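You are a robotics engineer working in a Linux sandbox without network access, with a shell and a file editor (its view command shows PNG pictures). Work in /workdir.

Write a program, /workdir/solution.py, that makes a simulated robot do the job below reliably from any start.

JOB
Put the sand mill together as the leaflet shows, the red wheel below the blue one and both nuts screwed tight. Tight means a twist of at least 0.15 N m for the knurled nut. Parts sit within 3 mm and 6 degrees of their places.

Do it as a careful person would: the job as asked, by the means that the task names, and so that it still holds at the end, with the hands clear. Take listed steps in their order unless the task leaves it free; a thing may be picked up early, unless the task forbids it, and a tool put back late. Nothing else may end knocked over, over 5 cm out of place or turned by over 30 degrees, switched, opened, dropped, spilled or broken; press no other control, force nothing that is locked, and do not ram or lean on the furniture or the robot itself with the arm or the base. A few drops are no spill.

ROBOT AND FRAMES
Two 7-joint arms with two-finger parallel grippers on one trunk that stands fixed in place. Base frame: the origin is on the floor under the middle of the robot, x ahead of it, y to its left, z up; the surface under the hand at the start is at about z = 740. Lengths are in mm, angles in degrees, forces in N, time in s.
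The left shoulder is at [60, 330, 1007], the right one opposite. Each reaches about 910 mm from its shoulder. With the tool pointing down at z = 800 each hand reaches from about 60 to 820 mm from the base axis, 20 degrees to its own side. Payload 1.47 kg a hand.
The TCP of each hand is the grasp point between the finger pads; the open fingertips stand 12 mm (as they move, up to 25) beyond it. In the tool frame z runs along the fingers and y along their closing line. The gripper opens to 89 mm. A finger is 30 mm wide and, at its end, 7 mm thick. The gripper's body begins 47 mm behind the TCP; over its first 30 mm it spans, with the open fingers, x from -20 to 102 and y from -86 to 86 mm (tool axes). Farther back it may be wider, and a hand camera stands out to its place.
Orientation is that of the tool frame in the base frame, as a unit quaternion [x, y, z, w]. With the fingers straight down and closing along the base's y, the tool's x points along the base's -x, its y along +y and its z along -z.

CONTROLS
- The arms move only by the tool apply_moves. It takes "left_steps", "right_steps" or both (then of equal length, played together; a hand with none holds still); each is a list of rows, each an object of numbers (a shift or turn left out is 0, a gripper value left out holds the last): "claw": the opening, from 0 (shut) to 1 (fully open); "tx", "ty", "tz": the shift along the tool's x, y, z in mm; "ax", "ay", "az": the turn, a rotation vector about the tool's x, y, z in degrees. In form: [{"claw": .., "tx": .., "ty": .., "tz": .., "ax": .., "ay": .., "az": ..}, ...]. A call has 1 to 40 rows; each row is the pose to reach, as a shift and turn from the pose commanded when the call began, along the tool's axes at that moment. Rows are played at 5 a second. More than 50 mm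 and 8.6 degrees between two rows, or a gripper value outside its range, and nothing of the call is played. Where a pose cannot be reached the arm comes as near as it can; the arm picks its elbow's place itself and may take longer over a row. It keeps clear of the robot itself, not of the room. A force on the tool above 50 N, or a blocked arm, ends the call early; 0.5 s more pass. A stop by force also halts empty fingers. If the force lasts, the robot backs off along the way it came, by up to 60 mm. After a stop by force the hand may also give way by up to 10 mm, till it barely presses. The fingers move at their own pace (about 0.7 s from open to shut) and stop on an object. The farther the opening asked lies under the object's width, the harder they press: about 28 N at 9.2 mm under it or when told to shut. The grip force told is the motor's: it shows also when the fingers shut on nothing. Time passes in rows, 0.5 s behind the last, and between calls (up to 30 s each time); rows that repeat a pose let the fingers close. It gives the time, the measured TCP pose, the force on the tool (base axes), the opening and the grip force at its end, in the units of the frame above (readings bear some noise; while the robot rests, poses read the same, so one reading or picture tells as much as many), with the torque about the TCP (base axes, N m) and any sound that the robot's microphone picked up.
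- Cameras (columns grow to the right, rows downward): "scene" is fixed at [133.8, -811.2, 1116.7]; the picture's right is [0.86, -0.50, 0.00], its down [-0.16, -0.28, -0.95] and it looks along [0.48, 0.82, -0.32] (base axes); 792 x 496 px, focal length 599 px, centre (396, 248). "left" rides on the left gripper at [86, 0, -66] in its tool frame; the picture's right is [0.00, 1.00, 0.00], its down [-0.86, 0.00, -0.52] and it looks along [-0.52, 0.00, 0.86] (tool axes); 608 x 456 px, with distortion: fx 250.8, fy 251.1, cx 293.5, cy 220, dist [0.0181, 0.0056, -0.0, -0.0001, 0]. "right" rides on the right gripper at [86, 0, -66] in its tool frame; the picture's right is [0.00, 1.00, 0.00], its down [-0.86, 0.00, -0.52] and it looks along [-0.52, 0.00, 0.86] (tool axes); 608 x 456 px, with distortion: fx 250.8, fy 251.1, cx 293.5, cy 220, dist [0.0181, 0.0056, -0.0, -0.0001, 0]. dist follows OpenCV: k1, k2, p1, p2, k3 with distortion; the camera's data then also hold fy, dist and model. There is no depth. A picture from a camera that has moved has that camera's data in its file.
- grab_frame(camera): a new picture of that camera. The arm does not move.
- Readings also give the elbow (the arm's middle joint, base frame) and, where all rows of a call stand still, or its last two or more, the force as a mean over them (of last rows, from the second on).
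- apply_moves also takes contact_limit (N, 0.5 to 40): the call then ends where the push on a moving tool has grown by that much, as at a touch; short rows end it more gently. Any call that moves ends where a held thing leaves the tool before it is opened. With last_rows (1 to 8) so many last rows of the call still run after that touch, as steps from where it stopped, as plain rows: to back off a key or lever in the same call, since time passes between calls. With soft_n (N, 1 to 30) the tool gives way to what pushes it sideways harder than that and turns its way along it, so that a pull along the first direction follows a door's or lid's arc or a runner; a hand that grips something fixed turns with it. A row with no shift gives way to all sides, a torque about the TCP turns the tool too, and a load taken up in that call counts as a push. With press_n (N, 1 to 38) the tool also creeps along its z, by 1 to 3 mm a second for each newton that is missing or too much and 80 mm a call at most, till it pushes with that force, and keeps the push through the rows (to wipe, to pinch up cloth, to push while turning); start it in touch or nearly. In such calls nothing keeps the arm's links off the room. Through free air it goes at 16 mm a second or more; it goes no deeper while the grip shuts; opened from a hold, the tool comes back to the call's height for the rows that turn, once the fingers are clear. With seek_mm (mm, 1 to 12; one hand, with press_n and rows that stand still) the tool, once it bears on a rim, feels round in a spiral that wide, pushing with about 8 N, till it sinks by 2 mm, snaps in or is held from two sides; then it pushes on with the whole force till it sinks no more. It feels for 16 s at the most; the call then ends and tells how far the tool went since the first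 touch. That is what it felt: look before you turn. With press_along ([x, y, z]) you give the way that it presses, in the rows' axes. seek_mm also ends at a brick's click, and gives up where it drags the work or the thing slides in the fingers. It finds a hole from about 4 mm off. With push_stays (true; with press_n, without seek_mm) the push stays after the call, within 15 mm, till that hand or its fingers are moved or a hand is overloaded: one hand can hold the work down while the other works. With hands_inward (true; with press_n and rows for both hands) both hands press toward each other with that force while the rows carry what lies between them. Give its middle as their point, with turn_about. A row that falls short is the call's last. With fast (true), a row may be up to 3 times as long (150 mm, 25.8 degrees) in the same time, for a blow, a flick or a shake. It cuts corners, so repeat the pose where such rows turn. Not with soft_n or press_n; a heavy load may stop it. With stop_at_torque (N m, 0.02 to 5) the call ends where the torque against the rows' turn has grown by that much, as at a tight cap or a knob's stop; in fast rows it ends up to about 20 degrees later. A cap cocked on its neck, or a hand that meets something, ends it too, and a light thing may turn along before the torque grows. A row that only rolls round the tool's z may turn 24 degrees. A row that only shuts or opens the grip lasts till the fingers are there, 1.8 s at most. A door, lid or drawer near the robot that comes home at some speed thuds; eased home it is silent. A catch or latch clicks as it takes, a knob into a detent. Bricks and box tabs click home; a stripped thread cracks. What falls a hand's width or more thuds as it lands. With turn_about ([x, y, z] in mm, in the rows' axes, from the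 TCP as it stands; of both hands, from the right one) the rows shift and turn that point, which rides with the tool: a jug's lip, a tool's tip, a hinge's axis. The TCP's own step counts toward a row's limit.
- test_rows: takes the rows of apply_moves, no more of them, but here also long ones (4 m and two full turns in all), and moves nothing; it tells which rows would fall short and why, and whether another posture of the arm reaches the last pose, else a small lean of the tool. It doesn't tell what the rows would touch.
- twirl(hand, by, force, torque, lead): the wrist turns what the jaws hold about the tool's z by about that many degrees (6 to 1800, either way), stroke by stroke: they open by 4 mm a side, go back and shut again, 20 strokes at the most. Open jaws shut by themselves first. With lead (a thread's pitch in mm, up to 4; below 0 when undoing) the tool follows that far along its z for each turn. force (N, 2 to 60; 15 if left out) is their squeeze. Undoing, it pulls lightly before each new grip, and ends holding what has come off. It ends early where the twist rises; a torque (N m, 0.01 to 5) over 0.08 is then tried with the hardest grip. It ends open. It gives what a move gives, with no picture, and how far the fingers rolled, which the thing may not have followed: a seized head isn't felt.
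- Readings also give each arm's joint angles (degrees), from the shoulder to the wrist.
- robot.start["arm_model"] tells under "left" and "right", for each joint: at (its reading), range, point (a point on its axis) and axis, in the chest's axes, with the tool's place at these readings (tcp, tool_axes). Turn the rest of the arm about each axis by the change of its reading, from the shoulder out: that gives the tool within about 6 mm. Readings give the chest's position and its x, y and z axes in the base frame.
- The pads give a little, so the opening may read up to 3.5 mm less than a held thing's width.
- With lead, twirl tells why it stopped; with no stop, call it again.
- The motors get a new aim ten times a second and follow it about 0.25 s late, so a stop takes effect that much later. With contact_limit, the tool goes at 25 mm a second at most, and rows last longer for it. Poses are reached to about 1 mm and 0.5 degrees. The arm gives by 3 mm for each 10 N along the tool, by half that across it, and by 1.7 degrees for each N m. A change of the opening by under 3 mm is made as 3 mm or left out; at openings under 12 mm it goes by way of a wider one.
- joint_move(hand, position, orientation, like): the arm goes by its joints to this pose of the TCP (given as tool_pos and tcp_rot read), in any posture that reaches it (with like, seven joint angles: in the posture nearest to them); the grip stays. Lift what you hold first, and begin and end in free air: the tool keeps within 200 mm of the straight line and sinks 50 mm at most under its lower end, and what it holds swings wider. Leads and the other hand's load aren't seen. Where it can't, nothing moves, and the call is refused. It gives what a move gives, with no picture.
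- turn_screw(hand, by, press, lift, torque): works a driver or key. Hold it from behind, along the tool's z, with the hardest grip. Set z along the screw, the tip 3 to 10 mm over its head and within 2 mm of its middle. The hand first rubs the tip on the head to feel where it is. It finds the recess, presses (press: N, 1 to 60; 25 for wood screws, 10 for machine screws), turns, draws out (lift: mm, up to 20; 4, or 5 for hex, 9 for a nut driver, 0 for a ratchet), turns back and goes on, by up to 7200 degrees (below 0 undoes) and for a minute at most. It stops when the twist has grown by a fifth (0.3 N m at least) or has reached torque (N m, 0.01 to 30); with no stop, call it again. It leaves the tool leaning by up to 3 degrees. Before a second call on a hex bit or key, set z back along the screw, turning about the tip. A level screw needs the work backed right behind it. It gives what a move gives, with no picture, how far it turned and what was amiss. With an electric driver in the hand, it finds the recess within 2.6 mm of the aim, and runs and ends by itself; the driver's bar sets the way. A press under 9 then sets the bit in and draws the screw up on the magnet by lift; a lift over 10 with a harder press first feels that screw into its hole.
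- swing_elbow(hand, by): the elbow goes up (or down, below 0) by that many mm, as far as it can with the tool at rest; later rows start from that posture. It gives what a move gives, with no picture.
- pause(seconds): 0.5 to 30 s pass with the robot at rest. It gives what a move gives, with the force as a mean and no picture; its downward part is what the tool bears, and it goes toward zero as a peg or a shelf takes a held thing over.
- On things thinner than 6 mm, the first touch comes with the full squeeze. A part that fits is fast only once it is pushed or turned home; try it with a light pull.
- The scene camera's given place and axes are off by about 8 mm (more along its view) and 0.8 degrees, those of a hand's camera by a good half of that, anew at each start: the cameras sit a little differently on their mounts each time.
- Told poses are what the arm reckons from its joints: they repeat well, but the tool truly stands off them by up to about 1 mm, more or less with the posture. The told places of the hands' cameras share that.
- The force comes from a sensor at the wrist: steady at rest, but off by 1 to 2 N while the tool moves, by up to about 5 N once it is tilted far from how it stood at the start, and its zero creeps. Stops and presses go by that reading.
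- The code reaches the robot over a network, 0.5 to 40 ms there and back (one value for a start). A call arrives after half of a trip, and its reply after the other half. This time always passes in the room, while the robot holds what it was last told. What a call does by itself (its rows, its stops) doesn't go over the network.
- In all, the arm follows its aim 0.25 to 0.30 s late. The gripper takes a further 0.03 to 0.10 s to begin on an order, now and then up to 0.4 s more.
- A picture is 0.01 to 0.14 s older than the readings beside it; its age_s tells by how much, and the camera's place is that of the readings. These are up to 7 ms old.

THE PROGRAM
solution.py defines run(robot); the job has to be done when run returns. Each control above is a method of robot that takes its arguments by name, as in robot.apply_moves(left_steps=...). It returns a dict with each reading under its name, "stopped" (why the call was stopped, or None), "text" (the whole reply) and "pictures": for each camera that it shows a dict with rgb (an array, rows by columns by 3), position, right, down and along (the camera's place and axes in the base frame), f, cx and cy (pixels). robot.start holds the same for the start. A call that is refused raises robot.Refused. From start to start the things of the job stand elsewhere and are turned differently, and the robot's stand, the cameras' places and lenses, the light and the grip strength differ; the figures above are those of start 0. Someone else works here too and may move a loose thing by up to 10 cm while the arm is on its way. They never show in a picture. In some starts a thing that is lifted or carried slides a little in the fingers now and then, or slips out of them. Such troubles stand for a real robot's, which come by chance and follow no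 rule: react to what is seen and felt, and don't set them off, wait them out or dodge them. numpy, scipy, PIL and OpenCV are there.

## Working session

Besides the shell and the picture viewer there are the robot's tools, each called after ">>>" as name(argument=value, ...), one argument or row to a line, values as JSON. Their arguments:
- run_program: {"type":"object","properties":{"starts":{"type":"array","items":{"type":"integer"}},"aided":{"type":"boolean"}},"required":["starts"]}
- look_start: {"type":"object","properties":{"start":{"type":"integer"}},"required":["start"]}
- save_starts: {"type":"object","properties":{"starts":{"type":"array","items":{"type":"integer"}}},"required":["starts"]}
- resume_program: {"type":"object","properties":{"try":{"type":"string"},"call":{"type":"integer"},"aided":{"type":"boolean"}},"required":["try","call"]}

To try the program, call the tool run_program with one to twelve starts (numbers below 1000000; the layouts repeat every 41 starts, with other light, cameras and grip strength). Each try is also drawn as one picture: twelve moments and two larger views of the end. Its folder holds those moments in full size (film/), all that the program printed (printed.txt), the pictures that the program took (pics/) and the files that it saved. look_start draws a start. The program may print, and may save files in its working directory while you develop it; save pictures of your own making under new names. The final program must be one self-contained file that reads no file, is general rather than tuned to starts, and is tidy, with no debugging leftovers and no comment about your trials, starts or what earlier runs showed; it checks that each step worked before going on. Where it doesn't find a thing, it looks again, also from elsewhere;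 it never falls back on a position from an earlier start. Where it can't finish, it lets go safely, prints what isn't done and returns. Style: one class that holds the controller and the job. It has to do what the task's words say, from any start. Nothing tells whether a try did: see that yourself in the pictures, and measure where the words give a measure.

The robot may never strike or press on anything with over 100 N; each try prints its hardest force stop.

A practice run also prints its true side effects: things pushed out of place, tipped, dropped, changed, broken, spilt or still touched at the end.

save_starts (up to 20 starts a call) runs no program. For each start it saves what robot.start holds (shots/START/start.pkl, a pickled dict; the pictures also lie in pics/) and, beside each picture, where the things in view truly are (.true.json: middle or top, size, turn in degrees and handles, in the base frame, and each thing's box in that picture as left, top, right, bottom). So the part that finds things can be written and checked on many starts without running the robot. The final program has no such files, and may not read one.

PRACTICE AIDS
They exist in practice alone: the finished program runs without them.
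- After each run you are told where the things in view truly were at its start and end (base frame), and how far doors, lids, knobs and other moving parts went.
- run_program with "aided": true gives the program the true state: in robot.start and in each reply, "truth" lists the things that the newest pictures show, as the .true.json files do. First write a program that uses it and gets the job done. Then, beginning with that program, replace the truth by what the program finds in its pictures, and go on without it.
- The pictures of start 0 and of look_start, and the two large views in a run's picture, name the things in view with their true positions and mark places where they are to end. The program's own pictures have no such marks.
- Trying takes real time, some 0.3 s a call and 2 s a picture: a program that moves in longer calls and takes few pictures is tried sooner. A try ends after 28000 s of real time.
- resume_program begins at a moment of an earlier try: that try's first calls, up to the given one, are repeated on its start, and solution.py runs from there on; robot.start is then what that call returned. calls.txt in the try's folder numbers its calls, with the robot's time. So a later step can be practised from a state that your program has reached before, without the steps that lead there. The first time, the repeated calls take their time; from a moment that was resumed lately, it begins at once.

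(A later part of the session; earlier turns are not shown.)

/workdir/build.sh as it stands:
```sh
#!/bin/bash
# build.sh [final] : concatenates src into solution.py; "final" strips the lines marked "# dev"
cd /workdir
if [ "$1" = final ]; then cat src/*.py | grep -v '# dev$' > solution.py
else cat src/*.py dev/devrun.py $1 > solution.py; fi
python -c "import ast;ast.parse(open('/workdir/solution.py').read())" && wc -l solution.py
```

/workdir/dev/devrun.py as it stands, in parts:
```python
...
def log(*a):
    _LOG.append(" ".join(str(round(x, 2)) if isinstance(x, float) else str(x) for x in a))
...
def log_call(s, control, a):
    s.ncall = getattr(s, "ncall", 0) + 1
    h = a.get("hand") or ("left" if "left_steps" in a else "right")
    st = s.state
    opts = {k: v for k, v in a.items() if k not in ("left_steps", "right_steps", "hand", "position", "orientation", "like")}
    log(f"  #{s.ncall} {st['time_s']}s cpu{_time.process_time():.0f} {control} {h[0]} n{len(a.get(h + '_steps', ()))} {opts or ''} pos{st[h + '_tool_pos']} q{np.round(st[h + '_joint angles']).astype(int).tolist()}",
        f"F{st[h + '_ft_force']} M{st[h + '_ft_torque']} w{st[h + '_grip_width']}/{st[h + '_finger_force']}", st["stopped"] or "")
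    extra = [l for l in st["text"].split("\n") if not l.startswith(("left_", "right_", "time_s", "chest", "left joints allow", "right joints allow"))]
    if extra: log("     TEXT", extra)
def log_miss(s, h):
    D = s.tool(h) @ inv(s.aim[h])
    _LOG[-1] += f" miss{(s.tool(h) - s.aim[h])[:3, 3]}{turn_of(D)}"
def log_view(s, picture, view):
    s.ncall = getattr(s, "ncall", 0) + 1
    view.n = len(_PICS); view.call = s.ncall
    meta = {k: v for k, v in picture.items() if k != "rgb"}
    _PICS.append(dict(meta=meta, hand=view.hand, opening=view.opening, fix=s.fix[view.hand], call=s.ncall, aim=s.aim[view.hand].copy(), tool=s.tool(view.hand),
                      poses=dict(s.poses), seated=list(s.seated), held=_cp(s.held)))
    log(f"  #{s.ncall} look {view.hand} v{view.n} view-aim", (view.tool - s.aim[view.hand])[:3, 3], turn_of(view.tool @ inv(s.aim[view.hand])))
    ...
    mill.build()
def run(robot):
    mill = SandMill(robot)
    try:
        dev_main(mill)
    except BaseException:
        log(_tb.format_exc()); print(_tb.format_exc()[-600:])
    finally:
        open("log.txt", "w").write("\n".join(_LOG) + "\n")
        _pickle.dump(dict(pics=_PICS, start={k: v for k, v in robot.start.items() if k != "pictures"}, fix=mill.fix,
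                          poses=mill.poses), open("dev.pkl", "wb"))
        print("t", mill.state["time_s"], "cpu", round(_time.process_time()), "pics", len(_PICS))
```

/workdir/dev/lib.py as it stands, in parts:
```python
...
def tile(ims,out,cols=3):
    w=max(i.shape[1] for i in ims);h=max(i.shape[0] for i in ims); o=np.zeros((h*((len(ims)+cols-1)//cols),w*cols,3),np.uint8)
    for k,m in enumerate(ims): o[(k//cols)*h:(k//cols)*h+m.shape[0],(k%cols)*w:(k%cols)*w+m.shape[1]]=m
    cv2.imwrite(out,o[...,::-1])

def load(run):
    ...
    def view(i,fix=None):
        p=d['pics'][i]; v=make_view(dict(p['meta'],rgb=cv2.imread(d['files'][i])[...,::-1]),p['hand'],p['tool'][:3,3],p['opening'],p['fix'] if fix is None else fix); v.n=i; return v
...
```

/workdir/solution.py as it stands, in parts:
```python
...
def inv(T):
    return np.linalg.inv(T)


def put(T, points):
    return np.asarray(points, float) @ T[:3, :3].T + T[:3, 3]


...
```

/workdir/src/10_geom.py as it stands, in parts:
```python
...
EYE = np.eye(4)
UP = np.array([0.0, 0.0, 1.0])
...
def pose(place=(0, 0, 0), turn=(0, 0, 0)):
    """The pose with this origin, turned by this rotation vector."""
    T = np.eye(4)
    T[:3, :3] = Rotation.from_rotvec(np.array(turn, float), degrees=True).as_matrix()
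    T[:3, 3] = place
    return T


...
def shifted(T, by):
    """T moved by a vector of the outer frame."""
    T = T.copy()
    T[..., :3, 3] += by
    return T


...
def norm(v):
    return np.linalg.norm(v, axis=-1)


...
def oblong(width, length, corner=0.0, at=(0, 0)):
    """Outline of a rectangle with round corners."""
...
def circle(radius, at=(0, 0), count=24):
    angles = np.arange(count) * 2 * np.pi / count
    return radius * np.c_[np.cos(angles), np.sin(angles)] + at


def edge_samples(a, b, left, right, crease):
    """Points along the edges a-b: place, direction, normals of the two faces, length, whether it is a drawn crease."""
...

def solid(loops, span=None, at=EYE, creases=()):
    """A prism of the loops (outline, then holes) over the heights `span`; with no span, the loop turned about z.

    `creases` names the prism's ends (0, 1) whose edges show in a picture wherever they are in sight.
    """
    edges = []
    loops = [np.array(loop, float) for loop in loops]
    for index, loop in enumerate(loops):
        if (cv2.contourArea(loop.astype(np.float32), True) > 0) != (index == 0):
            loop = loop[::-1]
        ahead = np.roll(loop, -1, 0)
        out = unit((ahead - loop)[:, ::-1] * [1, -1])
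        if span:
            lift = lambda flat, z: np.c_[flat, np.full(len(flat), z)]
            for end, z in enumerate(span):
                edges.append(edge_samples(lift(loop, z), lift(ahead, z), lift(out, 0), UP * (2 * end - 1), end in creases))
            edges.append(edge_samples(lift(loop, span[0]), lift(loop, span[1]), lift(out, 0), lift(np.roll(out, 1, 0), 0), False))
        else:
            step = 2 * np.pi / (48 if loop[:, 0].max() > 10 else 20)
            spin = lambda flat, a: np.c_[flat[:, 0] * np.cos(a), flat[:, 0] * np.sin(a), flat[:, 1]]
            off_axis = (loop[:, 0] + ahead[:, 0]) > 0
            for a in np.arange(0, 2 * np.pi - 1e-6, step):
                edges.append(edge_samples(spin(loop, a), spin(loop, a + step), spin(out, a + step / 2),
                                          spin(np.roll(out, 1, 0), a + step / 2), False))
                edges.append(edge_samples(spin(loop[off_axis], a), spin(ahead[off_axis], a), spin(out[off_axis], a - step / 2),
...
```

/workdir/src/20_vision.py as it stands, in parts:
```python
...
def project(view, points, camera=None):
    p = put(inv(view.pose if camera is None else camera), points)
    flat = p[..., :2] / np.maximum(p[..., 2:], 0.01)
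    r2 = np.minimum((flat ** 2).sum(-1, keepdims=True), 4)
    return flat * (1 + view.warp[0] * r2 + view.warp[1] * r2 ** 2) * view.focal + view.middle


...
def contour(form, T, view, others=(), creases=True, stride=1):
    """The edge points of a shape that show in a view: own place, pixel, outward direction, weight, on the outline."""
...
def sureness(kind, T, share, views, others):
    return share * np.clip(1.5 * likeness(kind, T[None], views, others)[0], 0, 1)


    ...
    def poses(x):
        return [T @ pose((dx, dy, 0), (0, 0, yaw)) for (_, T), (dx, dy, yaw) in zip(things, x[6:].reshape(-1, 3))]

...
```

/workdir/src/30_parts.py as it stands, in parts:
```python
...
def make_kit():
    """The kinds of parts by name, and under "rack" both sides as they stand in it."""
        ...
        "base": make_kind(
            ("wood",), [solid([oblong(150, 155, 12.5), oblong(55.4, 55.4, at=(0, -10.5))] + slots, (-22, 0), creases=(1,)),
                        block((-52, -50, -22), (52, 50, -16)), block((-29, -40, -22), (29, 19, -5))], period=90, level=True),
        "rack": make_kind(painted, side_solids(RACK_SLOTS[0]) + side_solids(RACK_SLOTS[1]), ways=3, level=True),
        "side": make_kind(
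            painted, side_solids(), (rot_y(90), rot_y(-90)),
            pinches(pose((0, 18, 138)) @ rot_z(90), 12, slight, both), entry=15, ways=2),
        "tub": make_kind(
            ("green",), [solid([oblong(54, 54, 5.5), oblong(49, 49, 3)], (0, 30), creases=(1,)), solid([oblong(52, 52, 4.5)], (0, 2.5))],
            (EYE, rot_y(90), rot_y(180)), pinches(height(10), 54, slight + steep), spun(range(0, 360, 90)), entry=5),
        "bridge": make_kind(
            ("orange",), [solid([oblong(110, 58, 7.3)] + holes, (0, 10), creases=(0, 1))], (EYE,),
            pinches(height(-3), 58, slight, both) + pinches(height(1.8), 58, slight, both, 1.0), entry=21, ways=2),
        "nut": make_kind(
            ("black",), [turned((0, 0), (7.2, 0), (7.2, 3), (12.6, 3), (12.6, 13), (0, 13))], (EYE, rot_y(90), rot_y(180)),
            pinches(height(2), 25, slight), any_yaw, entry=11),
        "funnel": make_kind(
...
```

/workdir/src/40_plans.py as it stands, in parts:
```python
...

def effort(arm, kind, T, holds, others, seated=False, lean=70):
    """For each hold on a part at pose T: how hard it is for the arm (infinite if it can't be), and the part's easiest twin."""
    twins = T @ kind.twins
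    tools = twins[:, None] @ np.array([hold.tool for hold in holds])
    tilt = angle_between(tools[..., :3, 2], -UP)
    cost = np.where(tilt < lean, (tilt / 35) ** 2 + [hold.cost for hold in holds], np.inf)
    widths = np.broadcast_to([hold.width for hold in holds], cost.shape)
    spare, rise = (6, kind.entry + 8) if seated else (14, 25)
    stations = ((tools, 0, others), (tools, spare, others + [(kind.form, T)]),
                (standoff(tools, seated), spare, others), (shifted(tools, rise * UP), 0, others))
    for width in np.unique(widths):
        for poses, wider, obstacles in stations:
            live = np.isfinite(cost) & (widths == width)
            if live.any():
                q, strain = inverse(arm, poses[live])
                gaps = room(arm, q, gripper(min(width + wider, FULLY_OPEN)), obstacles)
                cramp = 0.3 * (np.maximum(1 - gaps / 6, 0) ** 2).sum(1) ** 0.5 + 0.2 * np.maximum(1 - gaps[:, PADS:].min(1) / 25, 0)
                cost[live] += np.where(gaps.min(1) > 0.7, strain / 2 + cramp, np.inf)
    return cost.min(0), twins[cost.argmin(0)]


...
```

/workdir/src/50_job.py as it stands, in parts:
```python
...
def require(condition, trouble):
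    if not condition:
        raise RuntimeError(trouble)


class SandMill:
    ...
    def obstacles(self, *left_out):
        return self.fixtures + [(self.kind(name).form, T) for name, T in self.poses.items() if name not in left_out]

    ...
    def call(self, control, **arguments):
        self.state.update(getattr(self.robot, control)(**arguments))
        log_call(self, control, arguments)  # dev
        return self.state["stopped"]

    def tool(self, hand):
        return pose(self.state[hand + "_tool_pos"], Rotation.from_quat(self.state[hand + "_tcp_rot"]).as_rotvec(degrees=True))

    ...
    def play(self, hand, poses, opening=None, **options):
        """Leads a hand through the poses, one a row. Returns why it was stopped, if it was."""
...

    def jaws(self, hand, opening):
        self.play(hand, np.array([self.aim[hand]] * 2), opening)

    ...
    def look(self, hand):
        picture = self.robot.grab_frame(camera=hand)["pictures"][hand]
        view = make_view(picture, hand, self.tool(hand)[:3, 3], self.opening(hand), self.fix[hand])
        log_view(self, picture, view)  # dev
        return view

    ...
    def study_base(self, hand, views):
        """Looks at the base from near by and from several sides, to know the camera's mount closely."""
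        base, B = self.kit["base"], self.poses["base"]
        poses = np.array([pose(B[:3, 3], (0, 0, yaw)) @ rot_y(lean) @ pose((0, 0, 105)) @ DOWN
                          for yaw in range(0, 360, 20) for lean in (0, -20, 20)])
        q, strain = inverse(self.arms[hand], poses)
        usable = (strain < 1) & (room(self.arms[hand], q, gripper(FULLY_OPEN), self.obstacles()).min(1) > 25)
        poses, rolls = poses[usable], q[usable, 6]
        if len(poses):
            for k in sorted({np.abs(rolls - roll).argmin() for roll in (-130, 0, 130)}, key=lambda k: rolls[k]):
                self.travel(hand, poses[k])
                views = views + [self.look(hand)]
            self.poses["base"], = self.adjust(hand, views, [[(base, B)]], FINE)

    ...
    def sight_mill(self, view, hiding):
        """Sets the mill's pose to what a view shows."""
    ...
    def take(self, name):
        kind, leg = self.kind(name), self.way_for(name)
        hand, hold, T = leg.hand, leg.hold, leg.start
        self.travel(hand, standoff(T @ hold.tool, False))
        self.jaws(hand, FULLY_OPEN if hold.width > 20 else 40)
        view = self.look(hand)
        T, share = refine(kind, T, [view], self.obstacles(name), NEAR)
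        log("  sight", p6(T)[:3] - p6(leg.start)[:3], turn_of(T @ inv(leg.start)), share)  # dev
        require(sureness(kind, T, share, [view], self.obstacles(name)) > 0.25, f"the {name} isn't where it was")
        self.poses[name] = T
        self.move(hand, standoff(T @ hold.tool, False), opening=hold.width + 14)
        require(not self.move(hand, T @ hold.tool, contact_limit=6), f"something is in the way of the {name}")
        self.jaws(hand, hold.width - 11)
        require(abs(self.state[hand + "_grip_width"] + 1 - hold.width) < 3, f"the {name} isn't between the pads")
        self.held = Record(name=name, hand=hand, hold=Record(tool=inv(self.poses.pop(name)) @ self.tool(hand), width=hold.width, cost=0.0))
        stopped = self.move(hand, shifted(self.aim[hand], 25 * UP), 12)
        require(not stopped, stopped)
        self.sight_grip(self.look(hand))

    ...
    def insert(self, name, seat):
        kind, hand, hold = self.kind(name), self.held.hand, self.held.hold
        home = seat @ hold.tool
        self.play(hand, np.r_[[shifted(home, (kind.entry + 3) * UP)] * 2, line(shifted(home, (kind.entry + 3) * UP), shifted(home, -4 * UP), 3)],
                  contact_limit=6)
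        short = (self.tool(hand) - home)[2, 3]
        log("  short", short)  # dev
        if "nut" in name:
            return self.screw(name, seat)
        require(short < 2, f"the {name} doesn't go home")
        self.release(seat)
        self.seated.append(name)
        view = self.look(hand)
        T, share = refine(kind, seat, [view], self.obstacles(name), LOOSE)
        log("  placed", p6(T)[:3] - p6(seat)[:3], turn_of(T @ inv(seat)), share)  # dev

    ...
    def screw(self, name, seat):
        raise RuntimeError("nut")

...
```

```bash
cd /workdir && python - <<'E'
s=open('/workdir/dev/devrun.py').read()
s=s.replace("""    h = a.get("hand")""","""    h = a.get("hand")""")
s=s.replace("def log_miss(s, h):\n","""_SNAP = {}
def snap(s):
    _SNAP[s.ncall] = _copy.deepcopy(dict(poses=s.poses, seated=s.seated, held=s.held, fix=s.fix, aim=s.aim, state={k: v for k, v in s.state.items() if k != "pictures"}))
def restore(s, run, call):
    d = _pickle.load(open(f"/workdir/runs/{run}/dev.pkl", "rb"))
    vars(s).update(d["snap"][call]); s.fixtures = d["fixtures"]; s.ncall = call
def log_miss(s, h):
    snap(s)
""")
s=s.replace("    view.n = len(_PICS)","    snap(s); view.n = len(_PICS)")
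s=s.replace("poses=mill.poses)","poses=mill.poses, snap=_SNAP, fixtures=mill.fixtures)")
s=s.replace("""def run(robot):
    mill = SandMill(robot)
""","""RESUME = None
def run(robot):
    if RESUME:
        robot.start.update({k: v for k, v in _pickle.load(open(f"/workdir/runs/{RESUME[0]}/dev.pkl", "rb"))["start"].items() if k not in robot.start})
    mill = SandMill(robot)
    if RESUME: restore(mill, *RESUME)
""")
open('/workdir/dev/devrun.py','w').write(s)
E
./build.sh
```

```text
1240 solution.py
```

>>> run_program(
  starts=[18,33],
)

```text
start 18: the program ran to its end; ended at 85 s after 48 calls; force stops 0; side effects: none; picture: runs/013_start18/film.png
truly, at the start (base frame, mm): mill base middle [545.0, -4.0, 751.0], turned 59.0 degrees; catch tub middle [749.0, 12.0, 755.0], turned -92.0 degrees; mill side middle [692.0, 265.0, 847.0], turned -90.0 degrees; mill side middle [692.0, 195.0, 847.0], turned -90.0 degrees; paddle wheel middle [726.0, 138.0, 768.0], turned 7.0 degrees; paddle wheel middle [514.0, 343.0, 768.0], turned 154.0 degrees; mill bridge middle [620.0, -210.0, 763.0], turned -87.0 degrees; mill funnel middle [730.0, -147.0, 771.0], turned 11.0 degrees; mill sieve middle [563.0, -402.0, 750.0], turned -59.0 degrees; knurled nut middle [505.0, -166.0, 746.0], turned -64.0 degrees; knurled nut middle [557.0, -204.0, 746.0], turned 143.0 degrees
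truly, at the end (base frame, mm): mill base middle [545.0, -4.0, 751.0], turned 59.0 degrees; catch tub middle [554.0, -10.0, 772.0], turned 149.0 degrees; mill side middle [692.0, 265.0, 847.0], turned -90.0 degrees; mill side middle [692.0, 195.0, 847.0], turned -90.0 degrees; paddle wheel middle [726.0, 138.0, 768.0], turned 7.0 degrees; paddle wheel middle [514.0, 343.0, 768.0], turned 154.0 degrees; mill bridge middle [620.0, -210.0, 763.0], turned -87.0 degrees; mill funnel middle [730.0, -147.0, 771.0], turned 11.0 degrees; mill sieve middle [563.0, -402.0, 750.0], turned -59.0 degrees; knurled nut middle [505.0, -166.0, 746.0], turned -64.0 degrees; knurled nut middle [557.0, -204.0, 746.0], turned 143.0 degrees; leaflet middle [931.0, -13.0, 873.0], turned -96.0 degrees
py", line 1233, in run
    dev_main(mill)
    ~~~~~~~~^^^^^^
  File "solution.py", line 1225, in dev_main
    mill.build()
    ~~~~~~~~~~^^
  File "solution.py", line 1180, in build
    self.take(name)
    ~~~~~~~~~^^^^^^
  File "solution.py", line 1125, in take
    require(sureness(kind, T, share, [view], self.obstacles(name)) > 0.25, f"the {name} isn't where it was")
    ~~~~~~~^^^^^^^^^^^^^^^^^^^^^^^^^^^^^^^^^^^^^^^^^^^^^^^^^^^^^^^^^^^^^^^^^^^^^^^^^^^^^^^^^^^^^^^^^^^^^^^^^
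  File "solution.py", line 914, in require
    raise RuntimeError(trouble)
RuntimeError: the side 1 isn't where it was

t 85.3 cpu 12 pics 16

start 33: the program ran to its end; ended at 76 s after 39 calls; force stops 0; side effects: mill tub is still touched; picture: runs/013_start33/film.png
truly, at the start (base frame, mm): mill base middle [475.0, -22.0, 751.0], turned 140.0 degrees; catch tub middle [396.0, -189.0, 755.0], turned -163.0 degrees; mill side middle [592.0, 265.0, 847.0], turned -90.0 degrees; mill side middle [592.0, 195.0, 847.0], turned -90.0 degrees; paddle wheel middle [551.0, 136.0, 768.0], turned -176.0 degrees; paddle wheel middle [354.0, 159.0, 768.0], turned -24.0 degrees; mill bridge middle [522.0, -215.0, 763.0], turned -91.0 degrees; mill funnel middle [675.0, -230.0, 771.0], turned 63.0 degrees; mill sieve middle [607.0, -414.0, 750.0], turned 9.0 degrees; knurled nut middle [626.0, -100.0, 746.0], turned 59.0 degrees; knurled nut middle [630.0, -36.0, 746.0], turned -172.0 degrees
truly, at the end (base frame, mm): mill base middle [475.0, -22.0, 751.0], turned 140.0 degrees; catch tub middle [482.0, -14.0, 777.0], turned -130.0 degrees; mill side middle [592.0, 265.0, 847.0], turned -90.0 degrees; mill side middle [592.0, 195.0, 847.0], turned -90.0 degrees; paddle wheel middle [551.0, 136.0, 768.0], turned -176.0 degrees; paddle wheel middle [354.0, 159.0, 768.0], turned -24.0 degrees; mill bridge middle [522.0, -215.0, 763.0], turned -91.0 degrees; mill funnel middle [675.0, -230.0, 771.0], turned 63.0 degrees; mill sieve middle [607.0, -414.0, 750.0], turned 9.0 degrees; knurled nut middle [626.0, -100.0, 746.0], turned 59.0 degrees; knurled nut middle [630.0, -36.0, 746.0], turned -172.0 degrees; leaflet middle [841.0, 82.0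, 873.0], turned -104.0 degrees
ile "solution.py", line 1233, in run
    dev_main(mill)
    ~~~~~~~~^^^^^^
  File "solution.py", line 1225, in dev_main
    mill.build()
    ~~~~~~~~~~^^
  File "solution.py", line 1181, in build
    self.mount(name)
    ~~~~~~~~~~^^^^^^
  File "solution.py", line 1149, in mount
    self.insert(name, seat)
    ~~~~~~~~~~~^^^^^^^^^^^^
  File "solution.py", line 1160, in insert
    require(short < 2, f"the {name} doesn't go home")
    ~~~~~~~^^^^^^^^^^^^^^^^^^^^^^^^^^^^^^^^^^^^^^^^^^
  File "solution.py", line 914, in require
    raise RuntimeError(trouble)
RuntimeError: the tub doesn't go home

t 76.2 cpu 12 pics 14
```

```bash
cd /workdir && grep -v "guess\|joint_move\| look " runs/013_start18/log.txt | cut -c1-260 | head -70; echo; grep -v "guess\|joint_move\| look " runs/013_start33/log.txt | cut -c1-260 | sed -n 3,45p; wc -l src/*
```

```text
  #1 1.5s cpu0 apply_moves l n4  pos[471.2, 642.3, 1099.6] q[-34, 8, -4, 85, 0, 86, 142] F[0.4, -0.1, 0.0] M[0.01, 0.04, 0.01] w88.8/0.1  miss[-0.2 -0.3 -0.4][ 0.11 -0.   -0.  ]
  #3 4.0s cpu0 apply_moves r n1  pos[355.4, -166.1, 1100.4] q[64, -31, -25, 120, -12, 88, -138] F[-0.1, 0.2, 0.1] M[-0.03, 0.0, -0.01] w88.8/0.1  miss[0.1 0.  0.4][ 0.11 -0.11  0.  ]
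adjust left [-1.63  0.63  5.03  0.19 -0.29  0.32] [545.83  -4.4  762.    -0.     0.    59.06] 0.97
adjust right [ 0.19  1.86 -6.29  0.2   0.08 -0.  ] [547.86  -4.01 762.    -0.     0.    59.03] 0.92
adjust left [-2.04  0.92  4.83  0.22 -0.25  0.36] [545.76  -4.48 762.    -0.     0.    59.03] 0.92
adjust right [ 0.45  2.57 -6.36  0.27  0.04 -0.02] [547.96  -4.05 762.    -0.     0.    59.02] 0.9
found red wheel [726.65 137.56 767.8   -5.64  89.87   5.57] 0.84
found blue wheel [ 514.74  343.34  767.8  -113.23   25.68  113.3 ] 0.88
found tub [750.73  11.26 740.     0.    -0.    -2.3 ] 0.7
found bridge [ 622.39 -209.95  758.2     0.76   -0.94  -87.18] 0.91
found funnel [ 731.88 -147.4   741.73    0.23   -0.21    0.61] 0.91
found sieve [ 564.99 -402.35  740.      0.      0.      3.63] 0.96
found nut 1 [ 507.18 -165.87  740.     -0.      0.     -1.34] 1.0
found nut 2 [ 558.7  -204.05  740.      0.     -0.      4.42] 1.0
plan tub left 5.91 [750.63  11.27 775.74 176.84  -3.55  31.18] [ 557.01   -9.37  792.74   79.8  -140.99   14.07] True
  #29 63.8s cpu11 apply_moves l n2  pos[731.6, 11.8, 827.1] q[27, 51, 0, 70, -12, 41, 33] F[0.1, 0.0, 0.2] M[-0.02, 0.02, 0.0] w88.8/0.0  miss[-0.23 -0.22 -0.33][-0.05  0.08 -0.03]
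  sight [-2.01 -0.76 -0.93] [ 0.09  0.25 -0.19] 0.9
  #31 65.2s cpu11 apply_moves l n1  pos[730.3, 11.0, 826.2] q[27, 51, 0, 70, -12, 41, 33] F[-0.3, 0.0, 0.3] M[-0.03, -0.04, 0.01] w68.0/0.0  miss[ 0.09 -0.18 -0.38][-0.15 -0.17  0.16]
  #32 68.0s cpu11 apply_moves l n2 {'contact_limit': 6} pos[748.6, 11.2, 775.3] q[27, 60, 0, 63, -12, 39, 32] F[-0.4, -0.2, 0.3] M[0.0, -0.05, 0.01] w68.0/0.1  miss[-0.18  0.75  0.49][-0.15 -0.17  0.16]
  #33 69.1s cpu11 apply_moves l n2  pos[748.3, 10.1, 774.7] q[27, 60, 0, 63, -12, 39, 32] F[-0.3, -0.4, 0.9] M[0.01, -0.06, 0.01] w54.1/21.8  miss[-0.48 -0.35 -0.11][-0.26 -0.17  0.14]
  #34 70.3s cpu11 apply_moves l n3  pos[748.2, 10.4, 799.7] q[27, 58, 0, 63, -12, 42, 32] F[-0.1, 0.1, 0.1] M[-0.05, -0.01, 0.0] w54.1/21.8  miss[-0.58 -0.05 -0.11][-0.15 -0.17  0.16]
  grip [-0.37  1.4  -0.4   0.01  1.11 -0.16] 0.76
plan tub left 5.45 [748.78  10.45 799.81 176.95  -3.88  30.8 ] [ 557.88   -9.92  792.37   80.21 -141.65   13.21] True
  grip [-0.27 -0.17  0.2  -0.16 -0.58 -0.14] 0.71
  mill [-1.65  2.36  0.15 -0.02 -0.02  0.05] 0.99
  off [-3.53 -0.08 -5.65] [-0.66  0.2  -0.14]
  #39 76.1s cpu12 apply_moves l n1  pos[554.3, -10.5, 805.6] q[28, 37, 1, 94, 24, 53, -108] F[-0.1, -0.1, -0.7] M[0.02, -0.02, 0.02] w54.1/22.2  miss[-0.47 -0.32 -0.05][0.14 0.01 0.12]
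  grip [ 0.11 -0.   -0.14  0.05  0.3  -0.12] 0.73
  mill [-0.11  0.2   0.18 -0.02 -0.04 -0.01] 1.0
  off [ 0.27  0.38 -0.12] [ 0.07 -0.15 -0.31]
  #41 78.6s cpu12 apply_moves l n7 {'contact_limit': 6} pos[555.0, -10.4, 791.7] q[27, 38, 1, 94, 24, 51, -108] F[0.3, 0.0, -0.1] M[0.05, 0.03, 0.02] w54.1/22.0 stopped in row 7 (left hand): the force on the tool changed by as much as was asked; the commanded 
     TEXT ["stopped in row 7 (left hand): the force on the tool changed by as much as was asked; the commanded pose now lies on the row's line, as far along as the tool got"] miss[ 0.43 -0.28  3.22][-0.28  0.18  0.12]
  short -0.78
  #42 79.8s cpu12 apply_moves l n2  pos[554.7, -10.3, 791.6] q[28, 38, 1, 94, 24, 51, -108] F[0.1, -0.2, -0.1] M[0.03, 0.0, 0.0] w61.1/0.2  miss[-0.3  0.1 -0.1][ 0.44 -0.27  0.1 ]
  #43 80.9s cpu12 apply_moves l n3  pos[560.7, 0.0, 824.2] q[27, 35, 1, 93, 23, 55, -107] F[0.0, -0.3, -0.5] M[0.04, 0.01, 0.01] w61.1/0.0  miss[-0.39  0.3  -0.45][ 0.44 -0.27  0.1 ]
  placed [ 0.67 -0.8  -0.83] [-0.46 -0.13  0.04] 0.93
plan side 1 left 6.92 [712.5  195.79 927.15  -0.15 170.     0.01] [ 508.92  -31.08  927.15 -170.31   47.14   14.9 ] True
  #47 85.3s cpu12 apply_moves l n2  pos[703.1, 195.5, 981.5] q[12, 29, 1, 78, -3, 63, -166] F[0.0, 0.0, 0.1] M[-0.02, 0.0, 0.0] w40.0/0.1  miss[ 0.15 -0.28  0.19][ 0.11 -0.1  -0.09]
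  sight [-2.61 -0.88 -0.04] [-0.02 -0.01 -0.17] 0.96
Traceback (most recent call last):
  File "solution.py", line 1233, in run
    dev_main(mill)
    ~~~~~~~~^^^^^^
  File "solution.py", line 1225, in dev_main
    mill.build()
    ~~~~~~~~~~^^
  File "solution.py", line 1180, in build
    self.take(name)
    ~~~~~~~~~^^^^^^
  File "solution.py", line 1125, in take
    require(sureness(kind, T, share, [view], self.obstacles(name)) > 0.25, f"the {name} isn't where it was")
    ~~~~~~~^^^^^^^^^^^^^^^^^^^^^^^^^^^^^^^^^^^^^^^^^^^^^^^^^^^^^^^^^^^^^^^^^^^^^^^^^^^^^^^^^^^^^^^^^^^^^^^^^
  File "solution.py", line 914, in require
    raise RuntimeError(trouble)
RuntimeError: the side 1 isn't where it was


adjust left [-3.58  3.36 -5.76  0.19  1.08  0.43] [474.69 -21.34 762.    -0.    -0.   140.5 ] 0.94
adjust right [ 0.47 -5.56 -1.5  -0.15  0.26  0.66] [475.52 -22.2  762.    -0.    -0.   140.32] 0.93
adjust left [-3.14  1.94 -4.93  0.08  0.99  0.31] [474.69 -21.44 762.    -0.    -0.   140.51] 0.89
adjust right [ 0.61 -5.57 -1.59 -0.15  0.22  0.67] [475.58 -22.31 762.    -0.    -0.   140.29] 0.89
found red wheel [551.28 135.99 767.8    0.29  90.06   6.53] 0.79
found blue wheel [ 353.9   158.47  767.8  -113.43   23.69  112.94] 0.82
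found tub [ 396.42 -189.84  740.     -0.     -0.    -72.68] 0.84
found bridge [ 522.16 -215.8   757.52    0.42   -0.5   -90.89] 0.92
found funnel [ 675.76 -231.33  740.      0.      0.      0.19] 1.0
found sieve [ 607.   -415.36  740.      0.      0.      4.8 ] 0.87
found nut 1 [630.32 -36.82 740.    -0.     0.     5.52] 0.95
found nut 2 [ 626.78 -100.96  740.     -0.      0.      0.83] 0.93
plan tub right 5.44 [ 396.41 -189.81  774.21 -139.88  102.9    12.24] [ 482.26  -14.21  791.21 -165.55   59.77   14.48] True
  #27 64.0s cpu11 apply_moves r n2  pos[399.8, -199.1, 828.6] q[11, -6, 6, 149, 18, 38, 76] F[0.3, 0.3, 0.0] M[-0.05, 0.03, 0.02] w88.8/0.0  miss[ 0.55 -0.17  0.23][ 0.09  0.05 -0.  ]
  sight [ 0.62  2.14 -1.19] [ 0.84  0.44 -0.05] 0.79
  #29 65.4s cpu11 apply_moves r n1  pos[400.5, -197.7, 827.5] q[11, -5, 6, 149, 19, 38, 74] F[0.4, -0.1, 0.1] M[0.01, 0.03, 0.02] w68.0/0.1  miss[-0.04  0.38  0.49][ 0.18 -0.08  0.05]
  #30 68.1s cpu11 apply_moves r n2 {'contact_limit': 6} pos[397.1, -187.8, 773.5] q[13, 4, 7, 150, 23, 27, 71] F[0.4, -0.1, 0.1] M[0.0, 0.05, 0.01] w68.0/0.1  miss[-0.19  0.37  0.49][ 0.18 -0.08  0.05]
  #31 69.5s cpu11 apply_moves r n2  pos[396.9, -188.0, 772.6] q[13, 4, 7, 150, 24, 27, 71] F[0.4, -0.1, 0.3] M[0.01, 0.03, 0.01] w54.0/22.1  miss[-0.39  0.17 -0.41][ 0.18 -0.08  0.05]
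  #32 70.6s cpu11 apply_moves r n3  pos[397.4, -188.3, 798.5] q[12, 0, 7, 150, 21, 32, 74] F[0.2, 0.2, -0.4] M[-0.04, 0.0, 0.01] w54.0/21.9  miss[ 0.11 -0.13  0.49][ 0.18 -0.07 -0.11]
  grip [-0.97 -1.13 -0.31  0.25  2.42  0.33] 0.59
plan tub right 5.51 [ 397.29 -188.17  798.01 -139.4   102.67   13.49] [ 481.81  -15.72  790.28 -164.71   58.8    18.16] True
  grip [-0.15 -0.01 -0.04 -0.11 -0.38  0.06] 0.59
  mill [ 0.86 -1.31 -0.46  0.05 -0.   -0.03] 0.83
  off [ 0.79  1.23 -6.1 ] [-0.22 -0.41  0.09]
  #37 74.3s cpu12 apply_moves r n1  pos[482.5, -13.8, 803.4] q[32, 26, 1, 110, 15, 48, 62] F[0.4, -0.1, 0.0] M[0.0, 0.04, 0.01] w54.0/21.6  miss[0.41 0.47 0.2 ][-0.13  0.08 -0.09]
  grip [-0.35 -0.03  0.31  0.01 -0.05 -0.04] 0.63
  mill [ 0.25 -0.21 -0.37  0.05 -0.01 -0.03] 0.83
  off [-0.17 -0.43  0.03] [ 0.16 -0.15  0.08]
  #39 76.2s cpu12 apply_moves r n7 {'contact_limit': 6} pos[482.7, -14.0, 795.0] q[32, 27, 1, 110, 15, 47, 62] F[0.6, -0.2, 0.7] M[-0.02, 0.0, 0.0] w54.0/21.9 stopped in row 7 (right hand): the force on the tool changed by as much as was asked; the commanded p
     TEXT ["stopped in row 7 (right hand): the force on the tool changed by as much as was asked; the commanded pose now lies on the row's line, as far along as the tool got"] miss[0.37 0.23 8.57][-0.09  0.11 -0.03]
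  short 4.57
Traceback (most recent call last):
  File "solution.py", line 1233, in run
    dev_main(mill)
    ~~~~~~~~^^^^^^
  File "solution.py", line 1225, in dev_main
    mill.build()
    ~~~~~~~~~~^^
  File "solution.py", line 1181, in build
    self.mount(name)
    ~~~~~~~~~~^^^^^^
  File "solution.py", line 1149, in mount
    self.insert(name, seat)
```

```bash
cd /workdir && cat > dev/ov.py <<'E'
"""ov.py run call[:focus[:half]] ... : overlays (state after the look) on the pictures taken at these calls"""
from lib import *
kit=make_kit(); d=load(sys.argv[1]); ims=[]; size=int(os.environ.get('S',480))
for a in sys.argv[2:]:
    a=a.split(':'); call=int(a[0]); i=[p['call'] for p in d['pics']].index(call); v=d['view'](i)
    s=d['snap'].get(call+1,d['snap'][call]); P=dict(s['poses']); h=d['snap'][call]['held'] and (s['held'] or d['snap'][call]['held'])
    if h and h.hand==v.hand: P[h.name]=v.tool@inv(h.hold.tool)
    items={n:(kit[n.split()[0]].form,T) for n,T in P.items()}
    focus=a[1].replace('_',' ') if len(a)>1 and a[1] else None
    if focus:
        c=project(v,put(items[focus][1],items[focus][0].centre)); r=float(a[2]) if len(a)>2 else 1.15*items[focus][0].radius*250/norm(put(items[focus][1],items[focus][0].centre)-v.pose[:3,3])
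        crop=np.r_[c-r,c+r]
    else: crop=np.array([0,0,608,456.])
    sc=size/(crop[2]-crop[0]); M=np.array([[sc,0,-crop[0]*sc],[0,sc,-crop[1]*sc]])
    im=cv2.warpAffine(np.clip(v.rgb*(170/np.percentile(v.rgb,80)),0,255).astype(np.uint8),M,(size,int(round((crop[3]-crop[1])*sc))),flags=cv2.INTER_CUBIC)
    if not os.environ.get('RAW'):
      for n,(f,T) in items.items():
        e=contour(f,T,v,[it for m,it in items.items() if m!=n])
        for p,o in zip(e.pixels,e.outline): cv2.circle(im,tuple(np.round((p-crop[:2])*sc*8).astype(int)),7,(255,0,255) if o else (0,255,255),-1,cv2.LINE_AA,3)
    ims.append(im)
tile(ims,'/workdir/v/a.png',min(len(ims),int(os.environ.get('C',2))))
E
grep " look " runs/013_start33/log.txt | tail -4 | cut -c1-100; S=560 python dev/ov.py 013_start33 28:tub 33:tub 38:tub 38
```

```text
  #28 look right v10 view-aim [ 0.55 -0.17  0.23] [ 0.    0.03 -0.09]
  #33 look right v11 view-aim [ 0.11 -0.13  0.49] [ 0.07 -0.05 -0.1 ]
  #36 look right v12 view-aim [-0.51  0.22  0.02] [ 0.07  0.04 -0.09]
  #38 look right v13 view-aim [0.41 0.47 0.2 ] [-0.21  0.12 -0.14]
```

View /workdir/v/a.png

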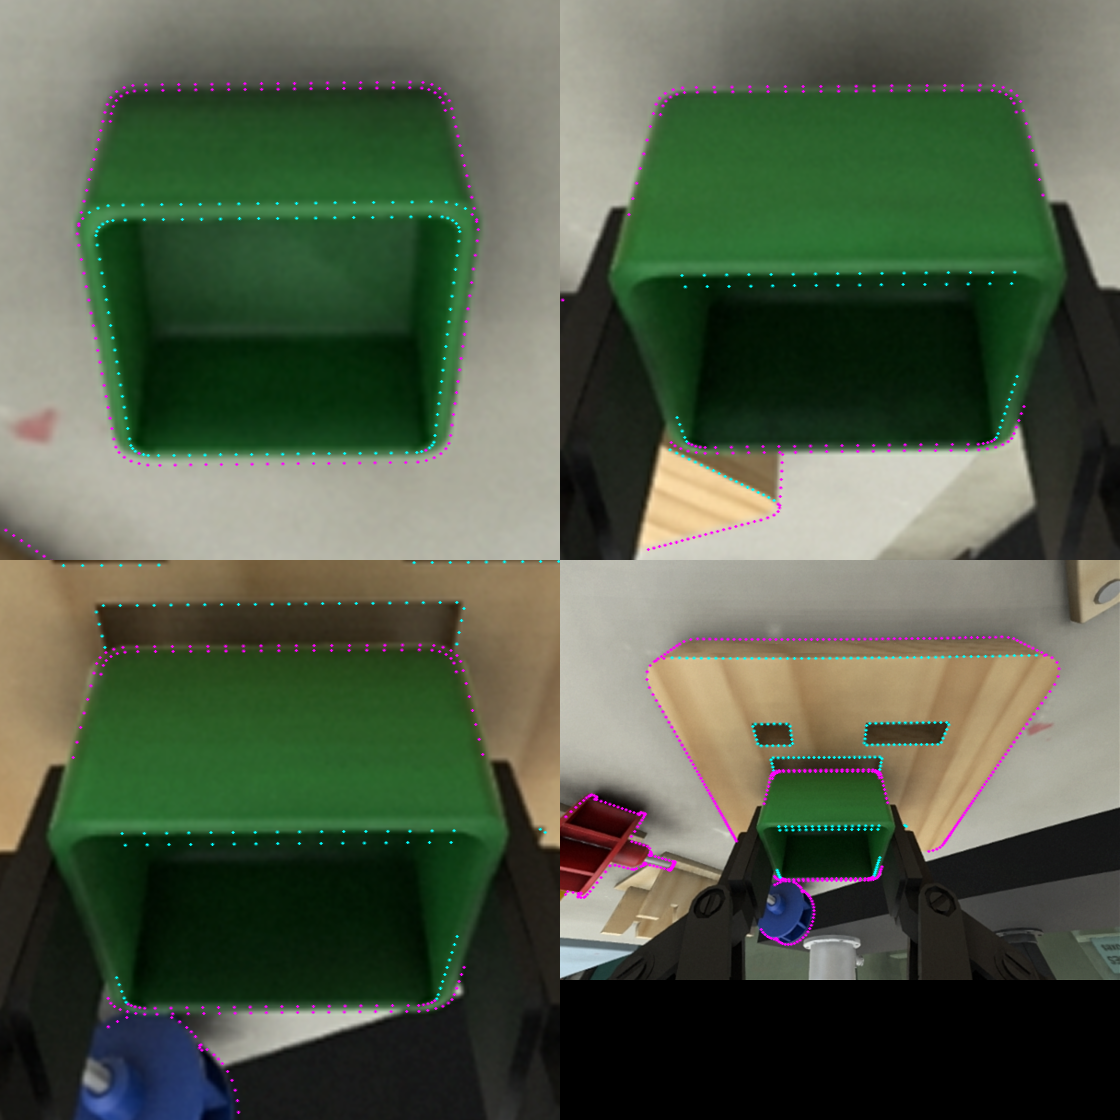

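```bash
cd /workdir && python - <<'E'
s=open('src/10_geom.py').read()
s=s.replace("def solid(loops, span=None, at=EYE, creases=()):","def solid(loops, span=None, at=EYE, creases=(), rounded=False):")
s=s.replace("""whose edges show in a picture wherever they are in sight.
""","""whose edges show in a picture wherever they are in sight;
    those of a `rounded` outline don't.
""")
s=s.replace("""                edges.append(edge_samples(lift(loop, z), lift(ahead, z), lift(out, 0), UP * (2 * end - 1), end in creases))
""","""                sharp = end in creases and (index > 0 or not rounded)
                edges.append(edge_samples(lift(loop, z), lift(ahead, z), lift(out, 0), UP * (2 * end - 1), sharp))
""")
open('src/10_geom.py','w').write(s)
s=open('src/30_parts.py').read()
s=s.replace("""[solid([oblong(54, 54, 5.5), oblong(49, 49, 3)], (0, 30), creases=(1,)), solid([oblong(52, 52, 4.5)], (0, 2.5))],""",
"""[solid([oblong(54, 54, 5.5), oblong(49, 49, 3)], (0, 30), creases=(1,), rounded=True),
                         solid([oblong(50, 50, 3)], (0.5, 2.5))],""")
open('src/30_parts.py','w').write(s)
s=open('src/50_job.py').read()
s=s.replace(".min(1) > 25)",".min(1) > 20)")
s=s.replace("require(sureness(kind, T, share, [view], self.obstacles(name)) > 0.25,","require(share > 0.5,")
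open('src/50_job.py','w').write(s)
E
cat > dev/x1.py <<'E'
RESUME=("013_start33",39)
def dev_main(m):
    h="right"
    down=(m.aim[h][:3,:3].T@-UP).tolist()
    m.play(h,np.array([m.aim[h]]*2),press_n=10,seek_mm=3,press_along=down)
    m.look(h)
    m.call("pause",seconds=0.5)
E
./build.sh dev/x1.py; sed -n 36,42p runs/013_start33/calls.txt | cut -c1-150
```

```text
1250 solution.py
36 73.4 s grab_frame
37 74.3 s apply_moves
38 74.3 s grab_frame
39 76.2 s apply_moves
```

>>> resume_program(
  try="013_start33",
  call=39,
)

```text
start 33: the program ran to its end; ended at 83 s after 3 calls; force stops 0; side effects: mill tub is still touched; picture: runs/014_start33/film.png
truly, at the start (base frame, mm): mill base middle [475.0, -22.0, 751.0], turned 140.0 degrees; catch tub middle [396.0, -189.0, 755.0], turned -163.0 degrees; mill side middle [592.0, 265.0, 847.0], turned -90.0 degrees; mill side middle [592.0, 195.0, 847.0], turned -90.0 degrees; paddle wheel middle [551.0, 136.0, 768.0], turned -176.0 degrees; paddle wheel middle [354.0, 159.0, 768.0], turned -24.0 degrees; mill bridge middle [522.0, -215.0, 763.0], turned -91.0 degrees; mill funnel middle [675.0, -230.0, 771.0], turned 63.0 degrees; mill sieve middle [607.0, -414.0, 750.0], turned 9.0 degrees; knurled nut middle [626.0, -100.0, 746.0], turned 59.0 degrees; knurled nut middle [630.0, -36.0, 746.0], turned -172.0 degrees
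truly, at the end (base frame, mm): mill base middle [476.0, -28.0, 751.0], turned 140.0 degrees; catch tub middle [483.0, -20.0, 772.0], turned -130.0 degrees; mill side middle [592.0, 265.0, 847.0], turned -90.0 degrees; mill side middle [592.0, 195.0, 847.0], turned -90.0 degrees; paddle wheel middle [551.0, 136.0, 768.0], turned -176.0 degrees; paddle wheel middle [354.0, 159.0, 768.0], turned -24.0 degrees; mill bridge middle [522.0, -215.0, 763.0], turned -91.0 degrees; mill funnel middle [675.0, -230.0, 771.0], turned 63.0 degrees; mill sieve middle [607.0, -414.0, 750.0], turned 9.0 degrees; knurled nut middle [626.0, -100.0, 746.0], turned 59.0 degrees; knurled nut middle [630.0, -36.0, 746.0], turned -172.0 degrees; leaflet middle [841.0, 82.0, 873.0], turned -104.0 degrees
t 83.3 cpu 1 pics 1
```

```bash
cd /workdir && cut -c1-520 runs/014_start33/log.txt
```

```text
  #40 82.2s cpu0 apply_moves r n2 {'press_n': 10, 'seek_mm': 3, 'press_along': [0.2101958630830538, 0.0009028615042933369, 0.977658879151554]} pos[483.3, -20.2, 789.5] q[32, 27, 1, 111, 14, 47, 62] F[-0.3, -0.2, 1.2] M[0.02, 0.01, -0.01] w54.0/21.9 stopped in row 2 (right hand): it sank and bears again, or is held from two sides; the commanded pose is now the measured one
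     TEXT ['the right tool went since the first touch: [-0.1, -6.8, -5.4]', 'stopped in row 2 (right hand): it sank and bears again, or is held from two sides; the commanded pose is now the measured one'] miss[ 0.97 -5.97  3.07][-0.78  0.01 -0.45]
  #41 look right v0 view-aim [0. 0. 0.] [-0.07  0.07 -0.05]
  #42 83.3s cpu0 pause r n0 {'seconds': 0.5} pos[483.5, -20.0, 789.5] q[32, 27, 1, 111, 14, 47, 62] F[0.1, -0.2, 0.5] M[0.02, 0.02, 0.0] w54.0/22.4 
```

```bash
cd /workdir && python - <<'E'
s=open('src/50_job.py').read()
s=s.replace("""        short = (self.tool(hand) - home)[2, 3]
        log("  short", short)  # dev
        if "nut" in name:
            return self.screw(name, seat)
        require(short < 2, f"the {name} doesn't go home")
""","""        log("  short", (self.tool(hand) - home)[2, 3])  # dev
        if "nut" in name:
            return self.screw(name, seat)
        for radius in (2, 3.5):
            if (self.tool(hand) - home)[2, 3] > 2:
                self.press(hand, [shifted(self.aim[hand], step) for step in spiral(radius)], 6)
                log("  short", (self.tool(hand) - home)[2, 3])  # dev
        require((self.tool(hand) - home)[2, 3] < 2, f"the {name} doesn't go home")
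""")
s=s.replace("""    def jaws(self""","""    def press(self, hand, poses, force, **options):
        \"\"\"Leads a hand through the poses while it presses straight down.\"\"\"
        return self.play(hand, np.array(poses), press_n=force, press_along=(-self.aim[hand][2, :3]).tolist(), **options)

    def jaws(self""")
s=s.replace("""        self.seated.append(name)
        view = self.look(hand)
""","""        view = self.look(hand)
        self.sight_mill(view, [])
        self.seated.append(name)
        seat = self.poses[name] = self.poses["base"] @ STEPS[name][0]
""")
open('src/50_job.py','w').write(s)
s=open('src/40_plans.py').read()
s=s.replace("def effort(",'''def spiral(radius):
    """Level shifts that wind outward to this radius and come back to the middle."""
    shares = np.linspace(0, 1, 36) ** 0.7
    return np.r_[radius * shares[:, None] * np.c_[np.cos(19 * shares), np.sin(19 * shares), 0 * shares], np.zeros((3, 3))]


def effort(''')
open('src/40_plans.py','w').write(s)
E
cat > dev/lg.sh <<'E'
#!/bin/bash
# lg.sh run : compact log
grep -v "guess\|joint_move\|TEXT \[\"stopped in row\|^  File\|^    [~^a-z]" /workdir/runs/$1/log.txt | sed -e 's/ cpu[0-9]*//; s/ q\[[^]]*\]//; s/apply_moves //; s/ view-aim.*//; s/stopped in row \([0-9]*\) ([a-z]* hand): /STOP\1 /; s/the force on the tool changed by as much as was asked; the commanded pose now lies on the row.s line, as far along as the tool got/touch/; s/  */ /g' | cut -c1-${2:-200}
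E
chmod +x dev/lg.sh; ./build.sh
```

```text
1258 solution.py
```

>>> run_program(
  starts=[18,33],
)

```text
start 18: the program ran to its end; ended at 133 s after 76 calls; force stops 0; side effects: none; picture: runs/015_start18/film.png
truly, at the start (base frame, mm): mill base middle [545.0, -4.0, 751.0], turned 59.0 degrees; catch tub middle [749.0, 12.0, 755.0], turned -92.0 degrees; mill side middle [692.0, 265.0, 847.0], turned -90.0 degrees; mill side middle [692.0, 195.0, 847.0], turned -90.0 degrees; paddle wheel middle [726.0, 138.0, 768.0], turned 7.0 degrees; paddle wheel middle [514.0, 343.0, 768.0], turned 154.0 degrees; mill bridge middle [620.0, -210.0, 763.0], turned -87.0 degrees; mill funnel middle [730.0, -147.0, 771.0], turned 11.0 degrees; mill sieve middle [563.0, -402.0, 750.0], turned -59.0 degrees; knurled nut middle [505.0, -166.0, 746.0], turned -64.0 degrees; knurled nut middle [557.0, -204.0, 746.0], turned 143.0 degrees
truly, at the end (base frame, mm): mill base middle [546.0, -5.0, 751.0], turned 59.0 degrees; catch tub middle [559.0, -5.0, 775.0], turned 149.0 degrees; mill side middle [692.0, 265.0, 847.0], turned -90.0 degrees; mill side middle [526.0, -41.0, 847.0], turned 59.0 degrees; paddle wheel middle [726.0, 138.0, 768.0], turned 7.0 degrees; paddle wheel middle [514.0, 343.0, 768.0], turned 154.0 degrees; mill bridge middle [620.0, -210.0, 763.0], turned -87.0 degrees; mill funnel middle [730.0, -147.0, 771.0], turned 11.0 degrees; mill sieve middle [563.0, -402.0, 750.0], turned -59.0 degrees; knurled nut middle [505.0, -166.0, 746.0], turned -64.0 degrees; knurled nut middle [557.0, -204.0, 746.0], turned 143.0 degrees; leaflet middle [931.0, -13.0, 873.0], turned -96.0 degrees
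le "solution.py", line 1243, in dev_main
    mill.build()
    ~~~~~~~~~~^^
  File "solution.py", line 1198, in build
    self.take(name)
    ~~~~~~~~~^^^^^^
  File "solution.py", line 1131, in take
    kind, leg = self.kind(name), self.way_for(name)
                                 ~~~~~~~~~~~~^^^^^^
  File "solution.py", line 1126, in way_for
    require(leg, f"no hand can bring the {name} to its seat")
    ~~~~~~~^^^^^^^^^^^^^^^^^^^^^^^^^^^^^^^^^^^^^^^^^^^^^^^^^^
  File "solution.py", line 923, in require
    raise RuntimeError(trouble)
RuntimeError: no hand can bring the side 2 to its seat

t 133.1 cpu 13 pics 26

start 33: the program ran to its end; ended at 121 s after 57 calls; force stops 0; side effects: mill tub is still touched; picture: runs/015_start33/film.png
truly, at the start (base frame, mm): mill base middle [475.0, -22.0, 751.0], turned 140.0 degrees; catch tub middle [396.0, -189.0, 755.0], turned -163.0 degrees; mill side middle [592.0, 265.0, 847.0], turned -90.0 degrees; mill side middle [592.0, 195.0, 847.0], turned -90.0 degrees; paddle wheel middle [551.0, 136.0, 768.0], turned -176.0 degrees; paddle wheel middle [354.0, 159.0, 768.0], turned -24.0 degrees; mill bridge middle [522.0, -215.0, 763.0], turned -91.0 degrees; mill funnel middle [675.0, -230.0, 771.0], turned 63.0 degrees; mill sieve middle [607.0, -414.0, 750.0], turned 9.0 degrees; knurled nut middle [626.0, -100.0, 746.0], turned 59.0 degrees; knurled nut middle [630.0, -36.0, 746.0], turned -172.0 degrees
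truly, at the end (base frame, mm): mill base middle [475.0, -22.0, 751.0], turned 140.0 degrees; catch tub middle [480.0, -12.0, 776.0], turned 51.0 degrees; mill side middle [592.0, 265.0, 847.0], turned -90.0 degrees; mill side middle [592.0, 195.0, 847.0], turned -90.0 degrees; paddle wheel middle [551.0, 136.0, 768.0], turned -176.0 degrees; paddle wheel middle [354.0, 159.0, 768.0], turned -24.0 degrees; mill bridge middle [522.0, -215.0, 763.0], turned -91.0 degrees; mill funnel middle [675.0, -230.0, 771.0], turned 63.0 degrees; knurled nut middle [626.0, -100.0, 746.0], turned 59.0 degrees; knurled nut middle [630.0, -36.0, 746.0], turned -172.0 degrees; leaflet middle [841.0, 82.0, 873.0], turned -104.0 degrees
mill)
    ~~~~~~~~^^^^^^
  File "solution.py", line 1243, in dev_main
    mill.build()
    ~~~~~~~~~~^^
  File "solution.py", line 1199, in build
    self.mount(name)
    ~~~~~~~~~~^^^^^^
  File "solution.py", line 1162, in mount
    self.insert(name, seat)
    ~~~~~~~~~~~^^^^^^^^^^^^
  File "solution.py", line 1176, in insert
    require((self.tool(hand) - home)[2, 3] < 2, f"the {name} doesn't go home")
    ~~~~~~~^^^^^^^^^^^^^^^^^^^^^^^^^^^^^^^^^^^^^^^^^^^^^^^^^^^^^^^^^^^^^^^^^^^
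  File "solution.py", line 923, in require
    raise RuntimeError(trouble)
RuntimeError: the tub doesn't go home

t 120.7 cpu 12 pics 20
```

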